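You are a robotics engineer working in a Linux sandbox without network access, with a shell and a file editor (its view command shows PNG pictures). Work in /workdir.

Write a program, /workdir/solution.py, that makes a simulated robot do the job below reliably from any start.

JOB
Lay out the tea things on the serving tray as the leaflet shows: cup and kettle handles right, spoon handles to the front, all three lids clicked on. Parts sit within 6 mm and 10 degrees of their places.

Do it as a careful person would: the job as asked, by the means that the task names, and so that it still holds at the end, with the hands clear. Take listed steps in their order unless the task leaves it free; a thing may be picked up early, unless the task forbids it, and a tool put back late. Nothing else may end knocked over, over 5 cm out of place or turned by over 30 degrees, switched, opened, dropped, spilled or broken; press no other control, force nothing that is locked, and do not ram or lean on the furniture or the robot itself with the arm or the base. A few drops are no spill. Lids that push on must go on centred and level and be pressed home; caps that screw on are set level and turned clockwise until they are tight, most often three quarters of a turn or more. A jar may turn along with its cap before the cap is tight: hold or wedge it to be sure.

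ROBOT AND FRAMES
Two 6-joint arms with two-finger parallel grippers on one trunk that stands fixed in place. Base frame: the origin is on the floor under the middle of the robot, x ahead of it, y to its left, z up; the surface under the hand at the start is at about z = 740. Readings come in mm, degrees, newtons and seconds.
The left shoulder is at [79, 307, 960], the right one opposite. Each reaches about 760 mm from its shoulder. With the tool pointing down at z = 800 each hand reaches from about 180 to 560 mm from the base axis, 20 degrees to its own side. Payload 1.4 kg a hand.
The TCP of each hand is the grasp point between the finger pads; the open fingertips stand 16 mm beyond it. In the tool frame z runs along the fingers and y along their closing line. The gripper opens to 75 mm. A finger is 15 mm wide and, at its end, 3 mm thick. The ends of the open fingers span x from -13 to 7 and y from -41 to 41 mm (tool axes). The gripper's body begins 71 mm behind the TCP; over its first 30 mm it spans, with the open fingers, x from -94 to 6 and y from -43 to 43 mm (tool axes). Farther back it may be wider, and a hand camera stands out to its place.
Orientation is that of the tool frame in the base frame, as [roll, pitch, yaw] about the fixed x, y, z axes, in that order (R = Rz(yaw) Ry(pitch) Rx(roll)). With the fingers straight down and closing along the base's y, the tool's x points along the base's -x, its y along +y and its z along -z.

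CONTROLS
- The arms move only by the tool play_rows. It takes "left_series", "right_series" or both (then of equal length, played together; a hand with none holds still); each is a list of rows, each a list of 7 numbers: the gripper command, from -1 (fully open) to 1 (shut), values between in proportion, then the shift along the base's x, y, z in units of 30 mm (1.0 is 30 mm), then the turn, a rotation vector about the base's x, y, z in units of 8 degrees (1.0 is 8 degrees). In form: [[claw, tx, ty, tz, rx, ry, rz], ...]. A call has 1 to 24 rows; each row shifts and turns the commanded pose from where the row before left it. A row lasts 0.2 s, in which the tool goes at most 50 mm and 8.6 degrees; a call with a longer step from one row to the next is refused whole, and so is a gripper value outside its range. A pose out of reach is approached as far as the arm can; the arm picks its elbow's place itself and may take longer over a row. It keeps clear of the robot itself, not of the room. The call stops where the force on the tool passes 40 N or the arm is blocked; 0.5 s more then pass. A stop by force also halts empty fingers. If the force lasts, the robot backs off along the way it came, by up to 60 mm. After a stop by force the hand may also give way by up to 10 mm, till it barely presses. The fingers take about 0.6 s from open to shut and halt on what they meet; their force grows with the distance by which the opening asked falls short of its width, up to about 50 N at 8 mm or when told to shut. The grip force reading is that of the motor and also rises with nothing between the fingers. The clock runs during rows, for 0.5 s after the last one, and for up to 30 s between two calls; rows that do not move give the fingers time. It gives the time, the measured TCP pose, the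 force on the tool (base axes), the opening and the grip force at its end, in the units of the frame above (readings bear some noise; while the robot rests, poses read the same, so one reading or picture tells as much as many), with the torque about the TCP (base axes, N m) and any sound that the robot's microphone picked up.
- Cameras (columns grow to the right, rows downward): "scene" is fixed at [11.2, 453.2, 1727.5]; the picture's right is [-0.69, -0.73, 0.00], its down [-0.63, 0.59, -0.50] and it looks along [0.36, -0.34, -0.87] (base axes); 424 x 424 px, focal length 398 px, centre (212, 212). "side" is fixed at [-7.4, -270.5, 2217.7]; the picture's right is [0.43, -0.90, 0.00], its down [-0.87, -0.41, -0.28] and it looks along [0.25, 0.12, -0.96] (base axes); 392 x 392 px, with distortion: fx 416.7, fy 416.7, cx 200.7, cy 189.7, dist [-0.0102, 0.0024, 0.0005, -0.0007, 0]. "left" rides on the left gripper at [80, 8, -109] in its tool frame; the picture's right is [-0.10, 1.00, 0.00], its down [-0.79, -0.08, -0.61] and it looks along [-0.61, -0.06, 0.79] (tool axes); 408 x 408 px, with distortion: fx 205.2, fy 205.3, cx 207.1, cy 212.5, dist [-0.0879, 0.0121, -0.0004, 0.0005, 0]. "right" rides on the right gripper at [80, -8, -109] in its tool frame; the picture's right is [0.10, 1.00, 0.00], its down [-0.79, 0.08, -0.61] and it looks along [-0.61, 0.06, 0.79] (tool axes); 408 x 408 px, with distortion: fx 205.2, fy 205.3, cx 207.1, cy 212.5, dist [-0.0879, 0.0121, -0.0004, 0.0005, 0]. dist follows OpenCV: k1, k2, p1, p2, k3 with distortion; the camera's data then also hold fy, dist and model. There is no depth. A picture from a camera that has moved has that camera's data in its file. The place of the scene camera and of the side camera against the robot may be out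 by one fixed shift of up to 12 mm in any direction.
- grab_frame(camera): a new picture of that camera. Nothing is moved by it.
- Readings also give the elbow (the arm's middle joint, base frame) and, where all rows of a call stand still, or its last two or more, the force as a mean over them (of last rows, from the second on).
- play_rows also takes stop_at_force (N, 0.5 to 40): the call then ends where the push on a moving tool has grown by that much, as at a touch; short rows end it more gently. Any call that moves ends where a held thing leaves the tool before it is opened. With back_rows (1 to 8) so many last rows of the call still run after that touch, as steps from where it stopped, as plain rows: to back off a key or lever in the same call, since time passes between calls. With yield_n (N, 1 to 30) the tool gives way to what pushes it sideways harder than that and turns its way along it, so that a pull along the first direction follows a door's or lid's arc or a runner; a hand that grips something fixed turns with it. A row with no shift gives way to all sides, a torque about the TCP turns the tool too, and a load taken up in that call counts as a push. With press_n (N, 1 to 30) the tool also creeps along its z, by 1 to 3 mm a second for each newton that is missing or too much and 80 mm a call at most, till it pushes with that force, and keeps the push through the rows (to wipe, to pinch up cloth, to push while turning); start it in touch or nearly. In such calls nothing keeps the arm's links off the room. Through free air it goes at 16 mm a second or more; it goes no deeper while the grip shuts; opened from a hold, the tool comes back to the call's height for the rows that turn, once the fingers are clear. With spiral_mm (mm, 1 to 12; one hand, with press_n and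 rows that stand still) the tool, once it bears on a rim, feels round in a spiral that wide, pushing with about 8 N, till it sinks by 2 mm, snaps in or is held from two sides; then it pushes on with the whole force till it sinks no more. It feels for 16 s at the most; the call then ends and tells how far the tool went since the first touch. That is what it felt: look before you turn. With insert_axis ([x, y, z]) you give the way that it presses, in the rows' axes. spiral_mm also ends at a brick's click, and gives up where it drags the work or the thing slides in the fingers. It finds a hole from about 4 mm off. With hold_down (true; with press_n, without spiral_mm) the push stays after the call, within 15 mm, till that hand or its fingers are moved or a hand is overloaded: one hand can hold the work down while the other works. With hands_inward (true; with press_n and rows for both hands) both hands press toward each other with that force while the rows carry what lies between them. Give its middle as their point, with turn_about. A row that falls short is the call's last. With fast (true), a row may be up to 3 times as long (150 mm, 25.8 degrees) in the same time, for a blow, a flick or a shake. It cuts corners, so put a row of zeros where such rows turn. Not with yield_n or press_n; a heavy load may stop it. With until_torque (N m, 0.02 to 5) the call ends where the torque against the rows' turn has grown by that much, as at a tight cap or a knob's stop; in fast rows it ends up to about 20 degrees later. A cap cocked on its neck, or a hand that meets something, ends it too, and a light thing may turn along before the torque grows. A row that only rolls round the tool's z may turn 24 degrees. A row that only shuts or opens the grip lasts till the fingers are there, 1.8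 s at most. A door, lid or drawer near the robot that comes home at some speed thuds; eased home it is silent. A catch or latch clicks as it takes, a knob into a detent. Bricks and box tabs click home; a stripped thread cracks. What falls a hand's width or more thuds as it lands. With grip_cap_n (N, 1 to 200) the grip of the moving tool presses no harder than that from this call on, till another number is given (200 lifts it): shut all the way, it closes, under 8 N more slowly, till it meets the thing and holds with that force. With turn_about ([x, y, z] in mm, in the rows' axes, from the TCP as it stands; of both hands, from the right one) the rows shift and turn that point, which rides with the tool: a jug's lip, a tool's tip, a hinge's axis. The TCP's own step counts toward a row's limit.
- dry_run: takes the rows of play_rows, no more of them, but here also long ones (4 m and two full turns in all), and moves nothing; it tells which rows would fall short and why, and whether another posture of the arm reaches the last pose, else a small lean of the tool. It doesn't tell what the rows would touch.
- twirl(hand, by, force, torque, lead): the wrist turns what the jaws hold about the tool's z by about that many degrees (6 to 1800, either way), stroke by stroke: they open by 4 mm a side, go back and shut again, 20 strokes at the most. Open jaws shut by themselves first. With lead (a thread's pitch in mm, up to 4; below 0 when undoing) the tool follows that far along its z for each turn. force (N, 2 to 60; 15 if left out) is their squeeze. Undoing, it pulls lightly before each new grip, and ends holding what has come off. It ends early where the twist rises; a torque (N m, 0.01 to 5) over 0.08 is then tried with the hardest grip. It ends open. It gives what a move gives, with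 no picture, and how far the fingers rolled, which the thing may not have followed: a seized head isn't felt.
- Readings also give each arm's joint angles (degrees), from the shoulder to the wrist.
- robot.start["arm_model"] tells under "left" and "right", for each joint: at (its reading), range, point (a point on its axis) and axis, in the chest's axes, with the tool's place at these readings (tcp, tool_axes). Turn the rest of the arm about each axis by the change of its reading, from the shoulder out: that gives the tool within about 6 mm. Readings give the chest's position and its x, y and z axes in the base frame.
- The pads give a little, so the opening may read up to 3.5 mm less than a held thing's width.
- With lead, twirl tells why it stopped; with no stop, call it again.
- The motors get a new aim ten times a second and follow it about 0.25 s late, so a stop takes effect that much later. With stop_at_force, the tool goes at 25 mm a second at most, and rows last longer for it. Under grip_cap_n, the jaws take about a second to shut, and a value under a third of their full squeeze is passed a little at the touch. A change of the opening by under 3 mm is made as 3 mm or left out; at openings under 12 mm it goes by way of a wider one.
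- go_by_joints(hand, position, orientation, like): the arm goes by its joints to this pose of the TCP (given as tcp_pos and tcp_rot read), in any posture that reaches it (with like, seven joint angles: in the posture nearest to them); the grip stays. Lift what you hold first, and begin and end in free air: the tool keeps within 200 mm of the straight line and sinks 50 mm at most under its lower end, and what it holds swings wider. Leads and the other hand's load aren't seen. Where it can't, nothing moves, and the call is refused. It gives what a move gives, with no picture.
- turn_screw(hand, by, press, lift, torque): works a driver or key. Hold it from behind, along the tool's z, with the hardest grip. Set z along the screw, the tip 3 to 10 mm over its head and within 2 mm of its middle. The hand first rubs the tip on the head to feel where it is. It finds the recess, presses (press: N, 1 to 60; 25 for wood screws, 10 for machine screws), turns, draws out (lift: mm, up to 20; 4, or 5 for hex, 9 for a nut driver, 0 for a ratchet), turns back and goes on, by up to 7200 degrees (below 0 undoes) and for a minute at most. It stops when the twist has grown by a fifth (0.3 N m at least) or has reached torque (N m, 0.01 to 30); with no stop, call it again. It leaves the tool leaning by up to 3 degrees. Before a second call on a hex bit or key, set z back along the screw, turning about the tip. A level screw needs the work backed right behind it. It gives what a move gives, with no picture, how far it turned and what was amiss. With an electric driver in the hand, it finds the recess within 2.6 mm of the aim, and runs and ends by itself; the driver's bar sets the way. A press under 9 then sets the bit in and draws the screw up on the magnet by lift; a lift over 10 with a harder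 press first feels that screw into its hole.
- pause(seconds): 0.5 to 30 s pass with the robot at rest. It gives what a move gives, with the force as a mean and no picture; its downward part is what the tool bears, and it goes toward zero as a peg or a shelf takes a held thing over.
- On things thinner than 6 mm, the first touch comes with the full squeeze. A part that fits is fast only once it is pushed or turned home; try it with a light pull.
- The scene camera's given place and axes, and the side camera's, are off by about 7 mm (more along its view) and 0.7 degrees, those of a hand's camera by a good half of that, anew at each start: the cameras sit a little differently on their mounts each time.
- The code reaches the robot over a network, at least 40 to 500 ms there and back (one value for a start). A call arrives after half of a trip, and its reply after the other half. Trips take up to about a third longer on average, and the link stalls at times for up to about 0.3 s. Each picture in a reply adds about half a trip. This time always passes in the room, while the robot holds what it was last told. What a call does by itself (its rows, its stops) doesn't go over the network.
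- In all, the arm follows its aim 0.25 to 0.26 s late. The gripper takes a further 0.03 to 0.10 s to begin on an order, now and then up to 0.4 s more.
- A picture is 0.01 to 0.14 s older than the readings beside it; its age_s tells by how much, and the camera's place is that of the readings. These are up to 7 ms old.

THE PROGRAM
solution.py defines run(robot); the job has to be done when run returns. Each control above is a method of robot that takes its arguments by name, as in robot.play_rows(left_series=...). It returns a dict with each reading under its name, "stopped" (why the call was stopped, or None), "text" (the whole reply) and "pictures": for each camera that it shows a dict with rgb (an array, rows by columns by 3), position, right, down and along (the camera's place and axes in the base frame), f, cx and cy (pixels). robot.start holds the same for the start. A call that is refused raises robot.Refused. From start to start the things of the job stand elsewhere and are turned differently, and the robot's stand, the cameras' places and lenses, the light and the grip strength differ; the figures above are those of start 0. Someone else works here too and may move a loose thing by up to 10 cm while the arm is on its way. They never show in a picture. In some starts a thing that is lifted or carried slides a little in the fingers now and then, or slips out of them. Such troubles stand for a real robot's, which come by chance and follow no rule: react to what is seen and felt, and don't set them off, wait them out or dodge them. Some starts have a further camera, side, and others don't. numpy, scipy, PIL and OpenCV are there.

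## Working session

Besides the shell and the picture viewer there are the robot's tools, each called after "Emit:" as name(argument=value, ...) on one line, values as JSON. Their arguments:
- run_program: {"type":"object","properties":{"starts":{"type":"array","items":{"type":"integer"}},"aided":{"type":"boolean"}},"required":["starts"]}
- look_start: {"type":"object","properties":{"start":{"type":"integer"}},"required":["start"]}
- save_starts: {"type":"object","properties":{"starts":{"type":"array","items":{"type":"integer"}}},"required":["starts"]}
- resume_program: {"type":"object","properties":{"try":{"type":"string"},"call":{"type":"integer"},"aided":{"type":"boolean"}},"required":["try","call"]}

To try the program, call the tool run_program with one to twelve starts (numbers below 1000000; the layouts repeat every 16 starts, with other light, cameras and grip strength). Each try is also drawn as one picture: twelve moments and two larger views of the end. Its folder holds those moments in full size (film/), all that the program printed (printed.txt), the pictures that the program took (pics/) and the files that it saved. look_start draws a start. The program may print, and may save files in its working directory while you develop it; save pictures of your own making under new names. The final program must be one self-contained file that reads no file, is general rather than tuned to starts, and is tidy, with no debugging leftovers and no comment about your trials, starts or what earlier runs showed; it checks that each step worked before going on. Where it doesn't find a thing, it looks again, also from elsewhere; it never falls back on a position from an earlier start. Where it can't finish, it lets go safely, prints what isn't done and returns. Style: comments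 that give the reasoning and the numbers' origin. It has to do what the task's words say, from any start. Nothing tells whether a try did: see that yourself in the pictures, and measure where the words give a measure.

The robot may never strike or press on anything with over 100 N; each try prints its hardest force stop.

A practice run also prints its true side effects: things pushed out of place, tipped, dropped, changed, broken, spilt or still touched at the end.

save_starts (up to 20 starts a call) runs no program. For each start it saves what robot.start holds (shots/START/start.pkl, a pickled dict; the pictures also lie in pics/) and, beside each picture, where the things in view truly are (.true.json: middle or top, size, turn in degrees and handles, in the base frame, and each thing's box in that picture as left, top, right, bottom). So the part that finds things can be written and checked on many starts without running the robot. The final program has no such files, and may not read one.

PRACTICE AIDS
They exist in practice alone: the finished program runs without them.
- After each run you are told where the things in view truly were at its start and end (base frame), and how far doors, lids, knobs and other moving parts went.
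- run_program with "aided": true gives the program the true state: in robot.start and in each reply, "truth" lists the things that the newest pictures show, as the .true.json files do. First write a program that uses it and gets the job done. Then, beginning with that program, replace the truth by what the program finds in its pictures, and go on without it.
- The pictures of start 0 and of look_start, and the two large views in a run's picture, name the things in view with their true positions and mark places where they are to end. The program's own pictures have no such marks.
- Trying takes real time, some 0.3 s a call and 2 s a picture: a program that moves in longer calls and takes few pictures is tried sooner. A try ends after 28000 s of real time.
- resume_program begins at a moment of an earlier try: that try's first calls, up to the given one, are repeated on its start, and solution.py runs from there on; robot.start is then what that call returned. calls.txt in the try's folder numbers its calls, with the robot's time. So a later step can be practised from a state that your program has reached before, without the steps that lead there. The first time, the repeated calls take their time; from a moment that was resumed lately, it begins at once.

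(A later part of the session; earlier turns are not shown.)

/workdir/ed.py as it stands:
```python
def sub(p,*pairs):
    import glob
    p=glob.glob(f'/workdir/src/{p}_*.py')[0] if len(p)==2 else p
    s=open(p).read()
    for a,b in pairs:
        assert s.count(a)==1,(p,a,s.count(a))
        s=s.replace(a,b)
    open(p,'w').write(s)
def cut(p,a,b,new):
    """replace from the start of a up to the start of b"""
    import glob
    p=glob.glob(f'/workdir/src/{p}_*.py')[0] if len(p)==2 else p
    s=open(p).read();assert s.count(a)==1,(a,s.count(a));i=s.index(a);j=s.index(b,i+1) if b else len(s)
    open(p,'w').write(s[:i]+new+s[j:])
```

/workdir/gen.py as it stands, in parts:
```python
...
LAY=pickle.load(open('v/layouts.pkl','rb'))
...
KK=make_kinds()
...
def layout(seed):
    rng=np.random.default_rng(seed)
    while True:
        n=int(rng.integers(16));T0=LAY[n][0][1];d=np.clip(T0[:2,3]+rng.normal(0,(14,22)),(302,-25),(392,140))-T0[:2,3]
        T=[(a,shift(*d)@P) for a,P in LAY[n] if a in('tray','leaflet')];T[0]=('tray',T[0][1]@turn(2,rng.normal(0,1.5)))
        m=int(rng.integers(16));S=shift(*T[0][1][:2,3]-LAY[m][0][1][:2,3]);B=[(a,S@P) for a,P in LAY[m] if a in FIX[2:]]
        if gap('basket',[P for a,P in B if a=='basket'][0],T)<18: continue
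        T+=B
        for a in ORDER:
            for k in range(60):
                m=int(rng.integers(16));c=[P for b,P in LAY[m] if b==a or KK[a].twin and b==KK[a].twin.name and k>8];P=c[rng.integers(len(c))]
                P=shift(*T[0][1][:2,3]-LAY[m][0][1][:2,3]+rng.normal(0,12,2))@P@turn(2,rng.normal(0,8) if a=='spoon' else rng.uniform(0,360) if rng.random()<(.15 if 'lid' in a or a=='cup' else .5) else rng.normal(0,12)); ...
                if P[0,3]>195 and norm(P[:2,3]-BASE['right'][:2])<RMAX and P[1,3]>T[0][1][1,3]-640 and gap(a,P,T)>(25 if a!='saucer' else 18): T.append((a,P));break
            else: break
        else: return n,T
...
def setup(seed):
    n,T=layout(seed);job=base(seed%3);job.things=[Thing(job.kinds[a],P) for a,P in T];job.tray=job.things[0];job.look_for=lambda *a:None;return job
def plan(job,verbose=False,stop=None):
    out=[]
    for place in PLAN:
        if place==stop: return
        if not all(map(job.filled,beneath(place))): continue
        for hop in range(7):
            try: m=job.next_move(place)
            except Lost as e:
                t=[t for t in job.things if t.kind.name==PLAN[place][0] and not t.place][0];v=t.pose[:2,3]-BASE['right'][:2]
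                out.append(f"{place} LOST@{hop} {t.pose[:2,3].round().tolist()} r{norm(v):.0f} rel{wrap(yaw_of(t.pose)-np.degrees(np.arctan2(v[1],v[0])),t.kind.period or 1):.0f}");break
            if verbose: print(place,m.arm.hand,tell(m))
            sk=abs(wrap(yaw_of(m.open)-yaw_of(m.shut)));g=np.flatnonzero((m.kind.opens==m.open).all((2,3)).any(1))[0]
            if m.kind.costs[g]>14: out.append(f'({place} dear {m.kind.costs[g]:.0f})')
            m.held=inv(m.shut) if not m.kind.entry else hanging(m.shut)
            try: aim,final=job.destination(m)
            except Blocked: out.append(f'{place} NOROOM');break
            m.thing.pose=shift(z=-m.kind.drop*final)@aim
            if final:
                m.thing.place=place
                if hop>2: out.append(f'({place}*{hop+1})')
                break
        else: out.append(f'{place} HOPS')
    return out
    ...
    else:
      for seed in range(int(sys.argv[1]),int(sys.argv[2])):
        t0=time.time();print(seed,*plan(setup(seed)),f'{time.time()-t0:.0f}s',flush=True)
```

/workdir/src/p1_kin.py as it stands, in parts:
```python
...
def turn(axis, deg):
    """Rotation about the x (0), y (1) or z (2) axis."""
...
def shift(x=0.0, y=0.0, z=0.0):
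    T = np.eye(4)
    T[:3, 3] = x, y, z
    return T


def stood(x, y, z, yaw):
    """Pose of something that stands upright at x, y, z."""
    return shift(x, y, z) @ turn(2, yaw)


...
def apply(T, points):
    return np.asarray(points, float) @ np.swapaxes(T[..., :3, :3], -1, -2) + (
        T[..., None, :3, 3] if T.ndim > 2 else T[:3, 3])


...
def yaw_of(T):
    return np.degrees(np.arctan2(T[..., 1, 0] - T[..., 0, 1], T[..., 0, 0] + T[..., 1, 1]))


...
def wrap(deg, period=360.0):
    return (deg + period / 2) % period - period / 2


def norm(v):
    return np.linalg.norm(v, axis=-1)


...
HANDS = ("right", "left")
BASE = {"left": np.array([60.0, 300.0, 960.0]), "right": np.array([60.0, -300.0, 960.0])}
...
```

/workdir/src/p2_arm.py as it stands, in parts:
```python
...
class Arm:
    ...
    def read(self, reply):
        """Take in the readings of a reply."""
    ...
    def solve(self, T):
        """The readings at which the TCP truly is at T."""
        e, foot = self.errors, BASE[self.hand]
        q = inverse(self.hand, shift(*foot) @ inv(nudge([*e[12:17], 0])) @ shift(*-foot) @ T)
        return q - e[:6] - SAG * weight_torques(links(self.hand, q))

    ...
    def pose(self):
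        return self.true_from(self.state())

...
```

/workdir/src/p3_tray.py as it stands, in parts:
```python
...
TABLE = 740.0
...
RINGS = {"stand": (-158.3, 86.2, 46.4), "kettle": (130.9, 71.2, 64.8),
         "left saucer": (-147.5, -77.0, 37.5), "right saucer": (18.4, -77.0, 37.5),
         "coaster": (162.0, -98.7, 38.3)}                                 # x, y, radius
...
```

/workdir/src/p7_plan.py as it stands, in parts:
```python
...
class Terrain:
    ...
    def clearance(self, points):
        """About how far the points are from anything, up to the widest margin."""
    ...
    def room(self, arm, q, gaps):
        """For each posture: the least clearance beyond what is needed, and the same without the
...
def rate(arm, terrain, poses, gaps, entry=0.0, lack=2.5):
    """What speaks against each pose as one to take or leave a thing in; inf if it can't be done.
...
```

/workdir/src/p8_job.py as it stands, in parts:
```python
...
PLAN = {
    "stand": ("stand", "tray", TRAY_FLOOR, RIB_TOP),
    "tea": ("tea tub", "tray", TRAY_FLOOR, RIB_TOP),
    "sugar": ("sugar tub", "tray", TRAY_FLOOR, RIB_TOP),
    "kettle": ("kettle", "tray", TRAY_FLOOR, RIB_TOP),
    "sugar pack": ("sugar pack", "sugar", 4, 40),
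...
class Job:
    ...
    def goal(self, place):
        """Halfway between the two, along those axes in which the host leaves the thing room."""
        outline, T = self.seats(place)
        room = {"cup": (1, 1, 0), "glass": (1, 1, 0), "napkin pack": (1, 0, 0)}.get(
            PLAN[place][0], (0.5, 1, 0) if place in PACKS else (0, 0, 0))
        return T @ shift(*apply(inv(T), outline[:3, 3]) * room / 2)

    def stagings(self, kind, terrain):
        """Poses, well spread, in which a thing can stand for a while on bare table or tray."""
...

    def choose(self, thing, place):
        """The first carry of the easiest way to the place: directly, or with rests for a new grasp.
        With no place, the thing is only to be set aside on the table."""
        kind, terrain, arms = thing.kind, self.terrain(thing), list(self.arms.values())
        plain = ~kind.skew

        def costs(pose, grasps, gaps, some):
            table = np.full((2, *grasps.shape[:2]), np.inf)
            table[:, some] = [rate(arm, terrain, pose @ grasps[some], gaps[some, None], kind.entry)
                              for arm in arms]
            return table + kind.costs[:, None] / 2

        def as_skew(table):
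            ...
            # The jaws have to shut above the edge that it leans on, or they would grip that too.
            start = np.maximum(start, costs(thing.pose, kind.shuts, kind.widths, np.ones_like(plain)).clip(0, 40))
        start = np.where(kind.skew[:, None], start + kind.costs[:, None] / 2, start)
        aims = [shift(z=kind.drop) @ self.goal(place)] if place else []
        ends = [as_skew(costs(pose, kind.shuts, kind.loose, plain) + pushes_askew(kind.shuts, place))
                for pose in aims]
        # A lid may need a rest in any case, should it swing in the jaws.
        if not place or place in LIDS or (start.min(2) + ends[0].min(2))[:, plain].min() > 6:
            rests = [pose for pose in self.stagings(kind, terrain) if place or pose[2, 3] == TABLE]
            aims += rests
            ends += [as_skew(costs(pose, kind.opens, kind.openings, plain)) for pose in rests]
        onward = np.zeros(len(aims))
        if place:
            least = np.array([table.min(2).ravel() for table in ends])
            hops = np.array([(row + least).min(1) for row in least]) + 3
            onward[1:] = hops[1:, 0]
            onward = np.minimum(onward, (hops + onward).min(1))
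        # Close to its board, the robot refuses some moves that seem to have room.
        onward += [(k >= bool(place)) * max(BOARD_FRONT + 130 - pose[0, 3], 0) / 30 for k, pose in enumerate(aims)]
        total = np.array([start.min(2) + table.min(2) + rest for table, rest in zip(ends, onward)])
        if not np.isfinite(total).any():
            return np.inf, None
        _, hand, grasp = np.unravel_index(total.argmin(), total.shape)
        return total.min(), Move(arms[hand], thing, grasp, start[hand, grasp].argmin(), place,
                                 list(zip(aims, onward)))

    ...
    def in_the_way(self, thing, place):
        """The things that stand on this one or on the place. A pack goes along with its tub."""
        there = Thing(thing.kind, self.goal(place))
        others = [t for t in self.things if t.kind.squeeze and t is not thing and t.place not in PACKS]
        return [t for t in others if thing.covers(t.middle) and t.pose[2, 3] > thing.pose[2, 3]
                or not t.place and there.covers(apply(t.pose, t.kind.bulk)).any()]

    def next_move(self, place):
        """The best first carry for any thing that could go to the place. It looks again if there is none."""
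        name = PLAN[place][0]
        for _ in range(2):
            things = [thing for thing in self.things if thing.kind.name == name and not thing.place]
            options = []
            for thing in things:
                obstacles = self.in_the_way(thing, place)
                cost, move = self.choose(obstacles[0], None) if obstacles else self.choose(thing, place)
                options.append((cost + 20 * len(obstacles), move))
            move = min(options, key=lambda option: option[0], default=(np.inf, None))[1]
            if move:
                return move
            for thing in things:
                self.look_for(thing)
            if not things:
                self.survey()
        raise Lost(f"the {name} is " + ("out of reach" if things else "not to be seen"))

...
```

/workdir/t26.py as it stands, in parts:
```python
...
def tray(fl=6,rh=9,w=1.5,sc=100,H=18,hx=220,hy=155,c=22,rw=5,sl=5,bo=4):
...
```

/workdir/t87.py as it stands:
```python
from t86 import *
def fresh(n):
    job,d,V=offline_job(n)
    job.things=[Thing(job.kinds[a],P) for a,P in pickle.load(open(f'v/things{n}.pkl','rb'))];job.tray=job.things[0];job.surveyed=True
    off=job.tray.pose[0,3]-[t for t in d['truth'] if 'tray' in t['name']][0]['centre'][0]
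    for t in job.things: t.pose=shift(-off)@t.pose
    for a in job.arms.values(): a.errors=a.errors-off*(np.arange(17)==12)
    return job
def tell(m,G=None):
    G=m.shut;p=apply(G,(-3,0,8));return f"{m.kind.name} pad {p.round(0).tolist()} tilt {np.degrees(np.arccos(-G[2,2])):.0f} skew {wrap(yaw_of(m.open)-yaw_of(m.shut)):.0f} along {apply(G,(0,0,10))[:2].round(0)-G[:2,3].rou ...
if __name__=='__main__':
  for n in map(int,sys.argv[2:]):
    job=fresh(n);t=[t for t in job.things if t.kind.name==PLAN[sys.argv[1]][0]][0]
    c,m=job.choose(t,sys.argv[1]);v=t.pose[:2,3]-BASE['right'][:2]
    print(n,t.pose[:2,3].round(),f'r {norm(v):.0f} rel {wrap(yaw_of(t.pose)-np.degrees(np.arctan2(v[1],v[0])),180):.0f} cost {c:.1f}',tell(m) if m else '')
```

```bash
cd /workdir && cat > t94.py <<'EOF'
from gen import *
np.set_printoptions(suppress=True,linewidth=200,precision=2)
tr=np.array([l[0][1][:2,3] for l in LAY.values()]);print(BASE,tr.T.round())
for a in ['leaflet','basket','kettle','stand','tea pack','sugar pack','tea tub','sugar tub','tea lid','sugar lid','coaster','kettle lid','sweet']:
    p=np.array([[P[:2,3] for b,P in l if b==a][0] for l in LAY.values()]);c=[np.polyfit(tr[:,k],p[:,k],1)[0] for k in (0,1)]
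    r=np.minimum(*[norm(p-BASE[h][:2]) for h in HANDS]) if a not in('kettle',) else norm(p-BASE['left'][:2])
    print(f'{a:11s} slope',np.array(c),'x',p[:,0].min().round(),p[:,0].max().round(),'y',p[:,1].min().round(),p[:,1].max().round(),'r',np.sort(r).round()[-7:])
for n,l in LAY.items():
    b=[P for a,P in l if a=='basket'][0];k=[P for a,P in l if a=='kettle'][0];print(n,tr[n].round(),b[:2,3].round(),round(wrap(yaw_of(b),180)),k[:2,3].round(),round(yaw_of(k)))
EOF
OMP_NUM_THREADS=1 timeout 100 python3 t94.py
```

```text
{'left': array([ 60., 300., 960.]), 'right': array([  60., -300.,  960.])} [[318. 314. 375. 302. 332. 318. 389. 359. 334. 375. 311. 337. 368. 336. 307. 321.]
 [ 44.  38.  59.  45.  57.  32.  59.  31. -15.  81.  -6.  40. 129.  49.  32.  37.]]
leaflet     slope [0.77 0.77] x 617.0 675.0 y 6.0 145.0 r [628. 631. 636. 641. 652. 659. 659.]
basket      slope [0.01 0.99] x 352.0 440.0 y 385.0 535.0 r [382. 391. 391. 391. 404. 412. 441.]
kettle      slope [-0.04  1.02] x 424.0 522.0 y 413.0 568.0 r [458. 468. 471. 482. 489. 499. 517.]
stand       slope [0.34 0.65] x 614.0 745.0 y -571.0 -389.0 r [667. 672. 684. 686. 693. 699. 722.]
tea pack    slope [0.29 0.94] x 445.0 780.0 y -378.0 -137.0 r [618. 620. 637. 642. 661. 720. 723.]
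sugar pack  slope [0.35 0.4 ] x 545.0 757.0 y -424.0 -158.0 r [616. 629. 644. 657. 660. 690. 697.]
tea tub     slope [0.25 1.06] x 479.0 703.0 y -429.0 -182.0 r [513. 513. 521. 547. 547. 583. 647.]
sugar tub   slope [0.67 0.05] x 464.0 808.0 y -355.0 -166.0 r [476. 481. 506. 511. 512. 678. 753.]
tea lid     slope [0.58 0.4 ] x 466.0 567.0 y -462.0 -366.0 r [487. 493. 504. 505. 512. 513. 514.]
sugar lid   slope [0.39 0.37] x 447.0 565.0 y -579.0 -476.0 r [511. 513. 515. 522. 527. 531. 558.]
coaster     slope [0.64 0.77] x 288.0 417.0 y -595.0 -434.0 r [389. 408. 409. 416. 418. 427. 434.]
kettle lid  slope [0.94 0.34] x 538.0 614.0 y 103.0 264.0 r [517. 524. 537. 559. 572. 572. 585.]
sweet       slope [ 1.39 -0.35] x 505.0 639.0 y -151.0 371.0 r [547. 551. 558. 575. 591. 600. 634.]
0 [318.  44.] [356. 424.] 7 [427. 454.] -85
1 [314.  38.] [358. 460.] 7 [430. 490.] -85
2 [375.  59.] [401. 472.] -5 [477. 489.] -96
3 [302.  45.] [381. 488.] 10 [452. 524.] -81
4 [332.  57.] [425. 473.] 21 [488. 524.] -69
5 [318.  32.] [409. 476.] -5 [522. 490.] -97
6 [389.  59.] [391. 443.] -1 [464. 467.] -92
7 [359.  31.] [391. 425.] -4 [465. 445.] -93
8 [334. -15.] [352. 385.] 4 [424. 413.] -86
9 [375.  81.] [382. 521.] 16 [444. 568.] -74
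10 [311.  -6.] [432. 420.] -1 [508. 445.] -92
11 [337.  40.] [361. 431.] -8 [437. 445.] -97
12 [368. 129.] [434. 535.] -1 [508. 558.] -91
13 [336.  49.] [396. 472.] 4 [469. 501.] -86
14 [307.  32.] [440. 460.] 24 [499. 514.] -66
15 [321.  37.] [393. 451.] -1 [469. 472.] -92
```

```bash
cd /workdir && python3 - <<'EOF'
s=open('gen.py').read()
s=s.replace("S=shift(*T[0][1][:2,3]-LAY[m][0][1][:2,3]);","S=shift(*(T[0][1][:2,3]-LAY[m][0][1][:2,3])*(0,1)+rng.normal(0,8,2));")
s=s.replace("P=shift(*T[0][1][:2,3]-LAY[m][0][1][:2,3]+rng.normal(0,12,2))","P=shift(*(T[0][1][:2,3]-LAY[m][0][1][:2,3])*((.35,.8) if KK[a].twin or a=='stand' else .9)+rng.normal(0,12,2))")
s=s.replace("(25 if a!='saucer' else 18)","20")
s=s.replace("v=t.pose[:2,3]-BASE['right'][:2]\n","v=t.pose[:2,3]-BASE['right' if t.pose[1,3]<0 else 'left'][:2]\n")
open('gen.py','w').write(s)
EOF
(OMP_NUM_THREADS=1 timeout 280 python3 gen.py 0 20 > g0.txt 2>&1 &); OMP_NUM_THREADS=1 timeout 280 python3 gen.py 20 40 > g1.txt 2>&1; sleep 3; cat g0.txt g1.txt
```

```text
0 19s
1 (stand dear 25) sugar pack LOST@0 [801.0, -361.0] r744 rel40 13s
2 16s
3 tea pack LOST@0 [802.0, -260.0] r743 rel22 12s
4 13s
5 12s
6 (stand dear 25) (sugar dear 16) 9s
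7 14s
8 (stand dear 24) 13s
9 sugar LOST@0 [766.0, -239.0] r709 rel82 9s
10 kettle LOST@0 [467.0, 548.0] r476 rel-123 12s
11 12s
12 9s
13 13s
14 (tea pack dear 22) 19s
15 21s
16 11s
17 9s
18 19s
19 (sugar pack dear 15) 14s
20 16s
21 13s
22 kettle LOST@0 [533.0, 546.0] r533 rel-124 (tea pack dear 32) 11s
23 14s
24 7s
25 13s
26 14s
27 (sugar dear 19) 13s
28 (sugar dear 19) (tea pack dear 14) 17s
29 14s
30 16s
31 15s
32 15s
33 13s
34 21s
35 (stand dear 17) kettle LOST@0 [533.0, 521.0] r522 rel-122 9s
36 13s
37 13s
38 sugar LOST@0 [792.0, -207.0] r738 rel-29 21s
```

```bash
cd /workdir && cat > t95.py <<'EOF'
from gen import *
for s in sys.argv[1:]:
    seed,place=s.split(':');job=setup(int(seed));plan(job,stop=place)
    t=[t for t in job.things if t.kind.name==PLAN[place][0] and not t.place][0];k=t.kind
    print('==',s,t.pose[:2,3].round(),round(yaw_of(t.pose)),'tray',job.tray.pose[:2,3].round())
    print('  take',why(job,t,t.pose,k.opens,k.openings,2))
    if place=='kettle': print('  put',why(job,t,job.goal(place),k.shuts,k.loose,2))
EOF
OMP_NUM_THREADS=1 timeout 100 python3 t95.py 10:kettle 22:kettle 35:kettle & OMP_NUM_THREADS=1 timeout 100 python3 t95.py 1:"sugar pack" 3:"tea pack" 9:sugar 38:sugar > o.txt; wait; cat o.txt; sed -n 1,110p src/p1_kin.py
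```

```text
== 10:kettle [467. 548.] -92 tray [358. 112.]
  take r: reach 0/0/112 best q [nan, nan, nan, nan, nan, nan] tilt -7 at [439, 574, 877]
  l: reach 52/35/112
    f1 tilt 16 at [437, 572, 878] room 17.0 hand 19.5 pt [-72, -28, -195] w [488, 547, 1079] q [33, 45, -26, -31, -8, -7]
    f2 tilt 29 at [436, 571, 877] room 17.0 hand 19.5 pt [-72, -28, -195] w [453, 514, 1078] q [33, 33, -2, -55, -10, -5]
  put r: reach 59/39/112
    f1 tilt 17 at [409, 9, 880] room 17.0 hand 19.5 pt [-72, -28, -195] w [462, -10, 1082] q [39, 44, -24, -35, -12, -9]
    f2 tilt 29 at [408, 8, 880] room 17.0 hand 19.5 pt [-72, -28, -195] w [431, -47, 1081] q [38, 31, -1, -58, -14, -8]
  l: reach 39/28/112
    f22 tilt 29 at [405, 1, 880] room 17.0 hand 19.5 pt [-72, -28, -195] w [407, 29, 1088] q [-34, 44, -24, -25, 30, 63]
    f23 tilt 39 at [405, 2, 879] room 17.0 hand 19.5 pt [-72, -28, -195] w [412, 65, 1079] q [-30, 40, -15, -34, 40, 64]
== 22:kettle [533. 546.] -97 tray [351. 101.]
  take r: reach 0/0/112 best q [nan, nan, nan, nan, nan, nan] tilt 7 at [507, 574, 877]
  l: reach 17/15/112
    f2 tilt 29 at [505, 572, 878] room 17.0 hand 19.5 pt [-72, -28, -195] w [515, 513, 1079] q [29, 46, -25, -46, -9, -4]
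    f3 tilt 39 at [504, 571, 877] room 17.0 hand 19.5 pt [-72, -28, -195] w [486, 491, 1070] q [28, 37, -6, -67, -10, -2]
  put r: reach 72/51/112
    f1 tilt 17 at [400, -3, 880] room 17.0 hand 19.5 pt [-72, -28, -195] w [452, -24, 1082] q [38, 40, -17, -38, -11, -9]
    f2 tilt 29 at [399, -5, 880] room 17.0 hand 19.5 pt [-72, -28, -195] w [421, -60, 1081] q [37, 28, 4, -60, -13, -7]
  l: reach 38/28/112
    f22 tilt 29 at [396, -11, 880] room 17.0 hand 19.5 pt [-72, -28, -195] w [398, 17, 1088] q [-36, 45, -24, -25, 30, 63]
    f23 tilt 39 at [396, -10, 879] room 17.0 hand 19.5 pt [-72, -28, -195] w [404, 53, 1079] q [-32, 40, -14, -34, 40, 63]
== 35:kettle [533. 521.] -97 tray [325.  63.]
  take r: reach 0/0/112 best q [nan, nan, nan, nan, nan, nan] tilt 7 at [507, 549, 877]
  l: reach 31/17/112
    f2 tilt 29 at [505, 547, 878] room 17.0 hand 19.5 pt [-72, -28, -195] w [515, 488, 1079] q [26, 39, -13, -55, -11, -7]
    f3 tilt 39 at [504, 547, 877] room 17.0 hand 19.5 pt [-72, -28, -195] w [486, 466, 1070] q [26, 31, 3, -74, -13, -5]
  put r: reach 75/73/112
    f0 tilt 7 at [360, -45, 879] room 17.0 hand 19.5 pt [-72, -28, -195] w [448, -36, 1069] q [39, 38, -13, -28, -7, -4]
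    f1 tilt 17 at [359, -47, 880] room 17.0 hand 19.5 pt [-72, -28, -195] w [408, -74, 1082] q [38, 23, 8, -50, -8, -3]
  l: reach 46/34/112
    f14 tilt 29 at [359, -46, 880] room 17.0 hand 19.5 pt [-72, -28, -195] w [373, -21, 1088] q [-44, 47, -30, -19, 30, 78]
    f15 tilt 39 at [360, -45, 879] room 17.0 hand 19.5 pt [-72, -28, -195] w [392, 10, 1079] q [-41, 46, -25, -22, 39, 81]
== 1:sugar pack [ 801. -361.] 35 tray [371.  38.]
  take r: reach 0/0/400 best q [1.0, 86.0, -60.0, -88.0, 18.0, 10.0] tilt 63 at [775, -332, 778]
  l: reach 0/0/400 best q [nan, nan, nan, nan, nan, nan] tilt -35 at [800, -359, 783]
== 3:tea pack [ 802. -260.] 26 tray [332. 139.]
  take r: reach 0/0/400 best q [nan, nan, nan, nan, nan, nan] tilt -35 at [801, -258, 783]
  l: reach 0/0/400 best q [nan, nan, nan, nan, nan, nan] tilt -35 at [801, -258, 783]
== 9:sugar [ 766. -239.] 87 tray [392.  22.]
  take r: reach 65/63/472
    f140 tilt 52 at [724, -239, 785] room -13.0 hand -13.0 pt [-28, 10, -10] w [719, -191, 814] q [3, 72, -41, -81, -11, -8]
    f145 tilt 57 at [724, -239, 784] room -13.1 hand -13.1 pt [103, 21, -122] w [566, -264, 764] q [2, 69, -31, -93, -11, -7]
  l: reach 0/0/472 best q [nan, nan, nan, nan, nan, nan] tilt -35 at [764, -239, 781]
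== 38:sugar [ 792. -207.] 158 tray [304.  51.]
  take r: reach 7/6/472
    f209 tilt 52 at [757, -238, 783] room -0.3 hand -0.3 pt [103, 10, -122] w [598, -222, 777] q [7, 79, -55, -79, 7, 4]
    f213 tilt 60 at [758, -235, 782] room -3.5 hand -3.5 pt [88, -21, -107] w [623, -203, 759] q [11, 79, -50, -88, 28, 16]
  l: reach 0/0/472 best q [nan, nan, nan, nan, nan, nan] tilt -35 at [791, -209, 781]
"""Lays out the tea things on the serving tray as the leaflet shows.

1. The hand cameras look at the tray's gold outlines from many postures. That tells where the tray
   is, and how far the hands truly are from where they are read.
2. They look the table over, and a model of each thing is fitted to the edges in the pictures.
3. The leaflet's steps are taken in their order. Each thing is looked at before it is gripped, in
   the jaws, and after it has been set down; a lid has to be heard snapping on. What doesn't sit
   is taken again, and what has moved or fallen is looked for.
4. The tray is looked over once more, and the hands go clear.
"""

import itertools
from contextlib import suppress

import cv2
import numpy as np
from scipy import fft
from scipy.spatial.transform import Rotation

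cv2.setNumThreads(1)

# ----------------------------------------------------------------------------------------------
# Poses: 4 x 4 matrices in mm, angles in degrees. Most helpers also take stacks of them.
# ----------------------------------------------------------------------------------------------


def turn(axis, deg):
    """Rotation about the x (0), y (1) or z (2) axis."""
    a = np.radians(np.asarray(deg, float))
    T = np.zeros(a.shape + (4, 4))
    i, j = (axis + 1) % 3, (axis + 2) % 3
    T[..., axis, axis] = T[..., 3, 3] = 1
    T[..., i, i] = T[..., j, j] = np.cos(a)
    T[..., j, i] = np.sin(a)
    T[..., i, j] = -T[..., j, i]
    return T


def shift(x=0.0, y=0.0, z=0.0):
    T = np.eye(4)
    T[:3, 3] = x, y, z
    return T


def stood(x, y, z, yaw):
    """Pose of something that stands upright at x, y, z."""
    return shift(x, y, z) @ turn(2, yaw)


def nudge(v):
    """Pose made of a shift v[:3] and a rotation vector v[3:]."""
    T = shift(*v[:3])
    T[:3, :3] = cv2.Rodrigues(np.radians(np.asarray(v[3:], float)))[0]
    return T


def about(point, T):
    """The motion T, but turning about the point."""
    return shift(*point) @ T @ shift(*-np.asarray(point))


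def upright(T):
    return stood(*T[:3, 3], yaw_of(T))


def inv(T):
    out = np.zeros_like(T)
    out[..., :3, :3] = np.swapaxes(T[..., :3, :3], -1, -2)
    out[..., :3, 3] = -np.einsum("...ji,...j->...i", T[..., :3, :3], T[..., :3, 3])
    out[..., 3, 3] = 1
    return out


def apply(T, points):
    return np.asarray(points, float) @ np.swapaxes(T[..., :3, :3], -1, -2) + (
        T[..., None, :3, 3] if T.ndim > 2 else T[:3, 3])


def between(A, B):
    """Shift and rotation vector, in the outer frame's axes, that lead from pose A to pose B."""
    R = B[:3, :3] @ A[:3, :3].T
    return np.r_[B[:3, 3] - A[:3, 3], Rotation.from_matrix(R).as_rotvec(degrees=True)]


def yaw_of(T):
    return np.degrees(np.arctan2(T[..., 1, 0] - T[..., 0, 1], T[..., 0, 0] + T[..., 1, 1]))


def tilt_of(T):
    return np.degrees(np.arccos(np.clip(T[..., 2, 2], -1, 1)))


def wrap(deg, period=360.0):
    return (deg + period / 2) % period - period / 2


def norm(v):
    return np.linalg.norm(v, axis=-1)


def unit(v):
    return v / np.maximum(norm(v)[..., None], 1e-9)


# ----------------------------------------------------------------------------------------------
# Kinematics. Lengths and ranges are those of robot.start["arm_model"], less its idle third joint.
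# Angles are kept in the right arm's sense; the left arm counts three of its joints the other way.
# ----------------------------------------------------------------------------------------------

HANDS = ("right", "left")
```

```bash
cd /workdir && sed -n 110,176p src/p1_kin.py; cat > t96.py <<'EOF'
from gen import *
job=setup(0);keep=[t for t in job.things if t.kind.name=='tray'];ter=Terrain(keep);arm=job.arms['right']
for name in sys.argv[1:]:
    k=job.kinds[name];print(name,len(k.costs))
    for rel in range(0,91,10):
        row=[]
        for r in range(690,781,10):
            P=stood(*BASE['right'][:2]+r*np.array([np.cos(.05),np.sin(.05)]),TABLE,rel+3)
            c=rate(arm,ter,P@k.opens,k.openings[:,None])+k.costs[:,None]*np.where(k.skew,1.5,1)[:,None]
            g=np.unravel_index(c.argmin(),c.shape);sk=abs(wrap(yaw_of(k.opens[g])-yaw_of(k.shuts[g])))
            row.append(f'{c.min():3.0f}/{k.widths[g[0]]:2.0f}s{sk:<2.0f}' if np.isfinite(c.min()) else '    -    ')
        print(f'{rel:3d}',*row)
EOF
OMP_NUM_THREADS=1 timeout 200 python3 t96.py "tea pack" "tea tub" stand
```

```text
HANDS = ("right", "left")
BASE = {"left": np.array([60.0, 300.0, 960.0]), "right": np.array([60.0, -300.0, 960.0])}
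SENSE = {"left": np.array([-1, 1, 1, 1, -1, -1]), "right": np.ones(6)}
STRAIGHT = np.array([0, 0, 90, 90, 90, 0])   # readings with the upper arm upright, the tool down
# The elbow is straight at -76 degrees. Within 10 of that, friction alone reads as a 40 N blow.
Q_MIN = np.array([-148, -88, -66, -178, -88, -118])
Q_MAX = np.array([148, 118, 85, -2, 88, 118])
SHOULDER, UPPER_ARM, FOREARM, WRIST = 20.0, 264.0, (245.0, 60.0), 74.0
DOWN = np.diag([-1.0, 1.0, -1.0, 1.0])       # the tool with its fingers straight down
FLANGE = shift(-44.0, 0, -166.3) @ DOWN      # the TCP, from where the last two axes cross


def links(hand, q):
    """Frames of the six joints and of the TCP."""
    q = np.asarray(q, float)
    steps = ((shift(*BASE[hand]), 2, 1), (shift(SHOULDER), 1, 1), (shift(z=UPPER_ARM), 1, 1),
             (shift(FOREARM[0], 0, FOREARM[1]), 1, 1), (shift(z=-WRIST), 0, -1), (np.eye(4), 2, -1))
    frames, T = [], np.eye(4)
    for j, (offset, axis, sign) in enumerate(steps):
        T = T @ offset @ turn(axis, sign * q[..., j])
        frames.append(T)
    return frames + [T @ FLANGE]


def forward(hand, q):
    return links(hand, q)[-1]


def inverse(hand, T):
    """Joint angles, elbow up, for TCP poses; NaN where the arm is too short."""
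    W = T @ inv(FLANGE)
    w = W[..., :3, 3] - BASE[hand]
    swing = np.degrees(np.arctan2(w[..., 1], w[..., 0]))
    L = turn(2, -swing) @ W
    pitch = np.degrees(np.arctan2(L[..., 0, 2], L[..., 2, 2]))
    side = np.degrees(np.arcsin(np.clip(L[..., 1, 2], -1, 1)))
    roll = -yaw_of(turn(0, side) @ turn(1, -pitch) @ L)
    out = np.hypot(w[..., 0], w[..., 1]) - SHOULDER + WRIST * np.sin(np.radians(pitch))
    up = w[..., 2] + WRIST * np.cos(np.radians(pitch))
    fore = np.hypot(*FOREARM)
    c = (out ** 2 + up ** 2 - UPPER_ARM ** 2 - fore ** 2) / (2 * UPPER_ARM * fore)
    bend = np.arccos(np.where(abs(c) < 1, c, np.nan))
    lean = np.degrees(np.arctan2(out, up)
                      - np.arctan2(fore * np.sin(bend), UPPER_ARM + fore * np.cos(bend)))
    elbow = np.degrees(bend - np.arctan2(FOREARM[0], FOREARM[1]))
    return np.stack([swing, lean, elbow, pitch - lean - elbow, side, roll], -1)


def leeway(q):
    """Degrees left to the nearest joint limit (negative where there is no solution).

    Those of a stretching elbow count less, as they give hardly any more reach."""
    return np.nan_to_num(np.minimum((q - Q_MIN) / (1, 1, 1.5, 1, 1, 1), Q_MAX - q).min(-1), nan=-99.0)


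def jacobian(hand, q):
    """Shift (mm) and turn (degrees) of the TCP for one degree of each joint."""
    F = links(hand, q)
    axes = np.array([F[0][:3, 2], F[1][:3, 1], F[2][:3, 1], F[3][:3, 1], -F[4][:3, 0],
                     -F[5][:3, 2]])
    arms = F[6][:3, 3] - np.array([f[:3, 3] for f in F[:6]])
    return np.c_[np.radians(np.cross(axes, arms)), axes].T


def tool(heading=0.0, tilt=0.0, roll=0.0):
    """The tool leaning by tilt so that its fingers point toward heading."""
    return turn(2, heading) @ turn(1, -np.asarray(tilt)) @ turn(2, roll) @ DOWN
tea pack 200
  0   5/64s0    6/64s0    8/64s0    9/64s0   14/64s0   26/64s0      -         -         -         -    
 10   5/64s0    6/64s0    8/64s0   10/64s0   16/64s0   34/64s0      -         -         -         -    
 20   6/64s0    8/64s0   10/64s0   16/64s0   34/64s0      -         -         -         -         -    
 30   9/64s0   13/64s0   25/64s0   75/40s35     -         -         -         -         -         -    
 40  15/40s35  17/40s35  21/40s35  37/40s35  58/40s35     -         -         -         -         -    
 50  13/40s20  15/40s20  17/40s20  21/40s20  37/40s20  57/40s35     -         -         -         -    
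 60   7/40s0    9/40s0   13/40s0   17/40s20  20/40s20  31/40s20  56/40s20     -         -         -    
 70   5/40s0    6/40s0    8/40s0   10/40s0   16/40s0   26/40s20  42/40s20     -         -         -    
 80   4/40s0    5/40s0    7/40s0    8/40s0    9/40s0   16/40s0   31/40s0      -         -         -    
 90   4/40s0    5/40s0    6/40s0    7/40s0    9/40s0   14/40s0   23/40s0      -         -         -    
tea tub 236
  0   8/ 3s0    9/ 3s0   10/ 3s0   13/ 3s0   21/ 3s0      -         -         -         -         -    
 10   8/ 3s0    8/ 3s0    9/ 3s0   12/ 3s0   14/ 3s0      -         -         -         -         -    
 20   8/ 3s0    8/ 3s0    9/ 3s0   12/ 3s0   15/ 3s0   27/ 3s20     -         -         -         -    
 30   8/ 3s0    9/ 3s0   11/ 3s0   14/ 3s0   21/ 3s20  25/ 3s20     -         -         -         -    
 40   9/ 3s0   13/ 3s0   17/ 3s0   19/ 3s20  22/ 3s20  27/ 3s20     -         -         -         -    
 50  11/52s0   16/52s12  18/52s12  21/52s20  24/52s20  52/52s20     -         -         -         -    
 60   7/52s0    8/52s0   10/52s0   14/52s0   18/52s12  23/52s20  37/52s20     -         -         -    
 70   5/52s0    6/52s0    7/52s0    8/52s0   10/52s0   18/52s0   26/52s20     -         -         -    
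 80   4/52s0    5/52s0    6/52s0    7/52s0    8/52s0   10/52s0   17/52s0   40/52s12     -         -    
 90   4/52s0    5/52s0    6/52s0    7/52s0    8/52s0    9/52s0   12/52s0   26/52s0      -         -    
stand 268
  0   4/32s0    5/32s0    6/32s0    7/32s0    8/32s0   13/32s0   39/32s0      -         -         -    
 10   4/32s0    5/32s0    6/32s0    7/32s0    9/32s0   24/32s0      -         -         -         -    
 20   5/32s0    6/32s0    7/32s0    9/32s0   17/32s20  25/32s20     -         -         -         -    
 30   7/32s0    8/32s0   13/32s0   16/32s20  20/32s20  36/32s20     -         -         -         -    
 40  13/32s20  14/32s20  16/32s20  20/32s20  27/32s30  52/32s30     -         -         -         -    
 50  15/32s30  17/32s30  19/32s40  27/32s40  39/32s40  80/32s50     -         -         -         -    
 60  17/32s40  18/32s40  21/32s50  34/32s50  73/32s50     -         -         -         -         -    
 70  19/32s50  20/32s50  34/32s50  85/32s50     -         -         -         -         -         -    
 80  23/32s50  44/32s50     -         -         -         -         -         -         -         -    
 90     -         -         -         -         -         -         -         -         -         -    
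```

```bash
cd /workdir && cp -r src src_bak_d && cat > e93.py <<'EOF'
from ed import *
sub('p8',
('''    def choose(self, thing, place):
        """The first carry of the easiest way to the place: directly, or with rests for a new grasp.
        With no place, the thing is only to be set aside on the table."""
        kind, terrain, arms = thing.kind, self.terrain(thing), list(self.arms.values())
''','''    def rests(self, thing, place, terrain):
        """Where a thing can be set down on its way to the place; with no place, well away from here."""
        poses = self.stagings(thing.kind, terrain)
        if place in RINGS and thing.kind.period:
            # Its own ring takes it turned any way, where the handle has room.
            upper = thing.kind.bulk[thing.kind.bulk[:, 2] > 20]
            poses += [pose for pose in self.goal(place) @ turn(2, np.arange(30, thing.kind.period, 30))
                      if terrain.clearance(apply(pose, upper)).min() > 8]
        return [pose for pose in poses if place or norm(pose[:2, 3] - thing.pose[:2, 3]) > 130]

    def choose(self, thing, place, *without):
        """The first carry of the easiest way to the place: directly, or with rests for a new grasp.
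        With no place, the thing is only to be set aside. The things without are thought away."""
        kind, terrain, arms = thing.kind, self.terrain(thing, *without), list(self.arms.values())
'''),
('''            rests = [pose for pose in self.stagings(kind, terrain) if place or pose[2, 3] == TABLE]
''','''            rests = self.rests(thing, place, terrain)
'''),
('''            onward = np.minimum(onward, (hops + onward).min(1))
''','''            onward = np.minimum(onward, (hops + onward).min(1))
        else:
            # Left on the tray, it might be in the way again.
            onward += [6 * (pose[2, 3] > TABLE) for pose in aims]
'''),
('''    def next_move(self, place):
        """The best first carry for any thing that could go to the place. It looks again if there is none."""
        name = PLAN[place][0]
        for _ in range(2):
            things = [thing for thing in self.things if thing.kind.name == name and not thing.place]
            options = []
            for thing in things:
                obstacles = self.in_the_way(thing, place)
                cost, move = self.choose(obstacles[0], None) if obstacles else self.choose(thing, place)
                options.append((cost + 20 * len(obstacles), move))
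            move = min(options, key=lambda option: option[0], default=(np.inf, None))[1]
''','''    def options(self, thing, place):
        """First carries toward bringing the thing to the place, with their costs: of the thing itself,
        or of one that has to be set aside for it."""
        options, ahead, obstacles = [], 0, self.in_the_way(thing, place)
        if not obstacles:
            options.append(self.choose(thing, place))
            if options[0][0] > 25:
                # Is it the neighbours that leave the hand so little room?
                loose = [t for t in self.things if t.kind.squeeze and not t.place and t is not thing]
                ahead, free = self.choose(thing, place, *loose)
                obstacles = [t for t in loose if free and Terrain([t]).room(
                    free.arm, free.arm.solve(free.target[None]), free.opening)[0] < -0.5]
        for obstacle in obstacles:
            cost, move = self.choose(obstacle, None)
            options.append((cost + ahead + 15 * len(obstacles), move))
        return options

    def next_move(self, place):
        """The best first carry for any thing that could go to the place. It looks again if there is none."""
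        name = PLAN[place][0]
        for _ in range(2):
            things = [thing for thing in self.things if thing.kind.name == name and not thing.place]
            options = [option for thing in things for option in self.options(thing, place)]
            move = min(options, key=lambda option: option[0], default=(np.inf, None))[1]
'''),
)
s=open('gen.py').read()
s=s.replace("            m.held=inv","            if not m.place: out.append(f'({place}: {m.kind.name} aside)')\n            m.held=inv")
s=s.replace("for seed in range(int(sys.argv[1]),int(sys.argv[2])):","for seed in (map(int,sys.argv[2:]) if sys.argv[1]=='s' else range(int(sys.argv[1]),int(sys.argv[2]))):")
open('gen.py','w').write(s)
EOF
python3 e93.py; grep -n "RINGS =" -A3 src/p3_tray.py; OMP_NUM_THREADS=1 timeout 200 python3 gen.py s 10 22 35 & OMP_NUM_THREADS=1 timeout 200 python3 gen.py s 9 38 6; wait
```

```text
10:RINGS = {"stand": (-158.3, 86.2, 46.4), "kettle": (130.9, 71.2, 64.8),
11-         "left saucer": (-147.5, -77.0, 37.5), "right saucer": (18.4, -77.0, 37.5),
12-         "coaster": (162.0, -98.7, 38.3)}                                 # x, y, radius
13-FRAMES = {"tea": (-64.8, 86.3, 30.2, 44.3), "sugar": (13.2, 86.3, 30.2, 44.3),
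9 (sugar: tea pack aside) 15s
10 18s
22 (tea pack dear 32) 17s
38 (sugar: tea pack aside) 24s
6 (stand dear 25) (sugar: tea pack aside) 15s
35 (stand dear 17) 18s
```

```bash
cd /workdir && ls && cmp solution.py sol_050.py && echo same && wc -l src/*.py && diff <(cat src_bak_d/p[1-8]_*.py) <(cat src/p[1-8]_*.py) | head -300
```

```text
bumps.py
cal0.pkl
cal1.pkl
dev.py
e1.py
e2.py
e3.py
e4.py
e5.py
e6.py
e7.py
e8.py
e91.py
e92.py
e93.py
ed.py
ends.py
ev.py
ex1.py
ex10.py
ex2.py
ex3.py
ex4.py
ex5.py
ex6.py
ex7.py
ex8.py
ex9.py
fr.py
g0.txt
g1.txt
gen.py
geo.py
kin.py
leaf.pkl
lg.sh
lib.py
m050.txt
mk.sh
mkdev.py
mm.py
mv.py
o.txt
pics
poses0.pkl
ps.py
runs
s1.txt
s2.txt
sa.sh
shapes0.py
shots
show.py
sm.sh
smoke.py
sol_046.py
sol_050.py
solution.py
src
src_bak_a
src_bak_b
src_bak_c
src_bak_d
start0
t1.py
t10.py
t11.py
t12.py
t13.py
t14.py
t15.py
t16.py
t2.py
t20.py
t21.py
t22.py
t23.py
t24.py
t25.py
t26.py
t27.py
t28.py
t3.py
t30.py
t31.py
t32.py
t33.py
t34.py
t35.py
t36.py
t37.py
t38.py
t39.py
t4.py
t40.py
t41.py
t42.py
t43.py
t44.py
t45.py
t46.py
t47.py
t48.py
t49.py
t5.py
t50.py
t51.py
t52.py
t53.py
t54.py
t55.py
t56.py
t57.py
t58.py
t6.py
t60.py
t61.py
t62.py
t63.py
t64.py
t65.py
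t66.py
t67.py
t68.py
t69.py
t7.py
t70.py
t71.py
t72.py
t8.py
t80.py
t81.py
t82.py
t83.py
t84.py
t85.py
t86.py
t87.py
t88.py
t89.py
t9.py
t90.py
t91.py
t91.txt
t92.py
t93.py
t94.py
t95.py
t96.py
up.py
v
x_lodge.py
x_s2.py
x_s3.py
x_s4.py
x_s5.py
x_settle.py
x_sk.py
same
   176 src/p1_kin.py
   458 src/p2_arm.py
   129 src/p3_tray.py
   133 src/p4_mesh.py
   280 src/p5_parts.py
   307 src/p6_see.py
   183 src/p7_plan.py
   883 src/p8_job.py
  2549 total
1953c1953,1963
<     def choose(self, thing, place):
---
>     def rests(self, thing, place, terrain):
>         """Where a thing can be set down on its way to the place; with no place, well away from here."""
>         poses = self.stagings(thing.kind, terrain)
>         if place in RINGS and thing.kind.period:
>             # Its own ring takes it turned any way, where the handle has room.
>             upper = thing.kind.bulk[thing.kind.bulk[:, 2] > 20]
>             poses += [pose for pose in self.goal(place) @ turn(2, np.arange(30, thing.kind.period, 30))
>                       if terrain.clearance(apply(pose, upper)).min() > 8]
>         return [pose for pose in poses if place or norm(pose[:2, 3] - thing.pose[:2, 3]) > 130]
> 
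>     def choose(self, thing, place, *without):
1955,1956c1965,1966
<         With no place, the thing is only to be set aside on the table."""
<         kind, terrain, arms = thing.kind, self.terrain(thing), list(self.arms.values())
---
>         With no place, the thing is only to be set aside. The things without are thought away."""
>         kind, terrain, arms = thing.kind, self.terrain(thing, *without), list(self.arms.values())
1979c1989
<             rests = [pose for pose in self.stagings(kind, terrain) if place or pose[2, 3] == TABLE]
---
>             rests = self.rests(thing, place, terrain)
1987a1998,2000
>         else:
>             # Left on the tray, it might be in the way again.
>             onward += [6 * (pose[2, 3] > TABLE) for pose in aims]
2384a2398,2414
>     def options(self, thing, place):
>         """First carries toward bringing the thing to the place, with their costs: of the thing itself,
>         or of one that has to be set aside for it."""
>         options, ahead, obstacles = [], 0, self.in_the_way(thing, place)
>         if not obstacles:
>             options.append(self.choose(thing, place))
>             if options[0][0] > 25:
>                 # Is it the neighbours that leave the hand so little room?
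>                 loose = [t for t in self.things if t.kind.squeeze and not t.place and t is not thing]
>                 ahead, free = self.choose(thing, place, *loose)
>                 obstacles = [t for t in loose if free and Terrain([t]).room(
>                     free.arm, free.arm.solve(free.target[None]), free.opening)[0] < -0.5]
>         for obstacle in obstacles:
>             cost, move = self.choose(obstacle, None)
>             options.append((cost + ahead + 15 * len(obstacles), move))
>         return options
> 
2390,2394c2420
<             options = []
<             for thing in things:
<                 obstacles = self.in_the_way(thing, place)
<                 cost, move = self.choose(obstacles[0], None) if obstacles else self.choose(thing, place)
<                 options.append((cost + 20 * len(obstacles), move))
---
>             options = [option for thing in things for option in self.options(thing, place)]
```

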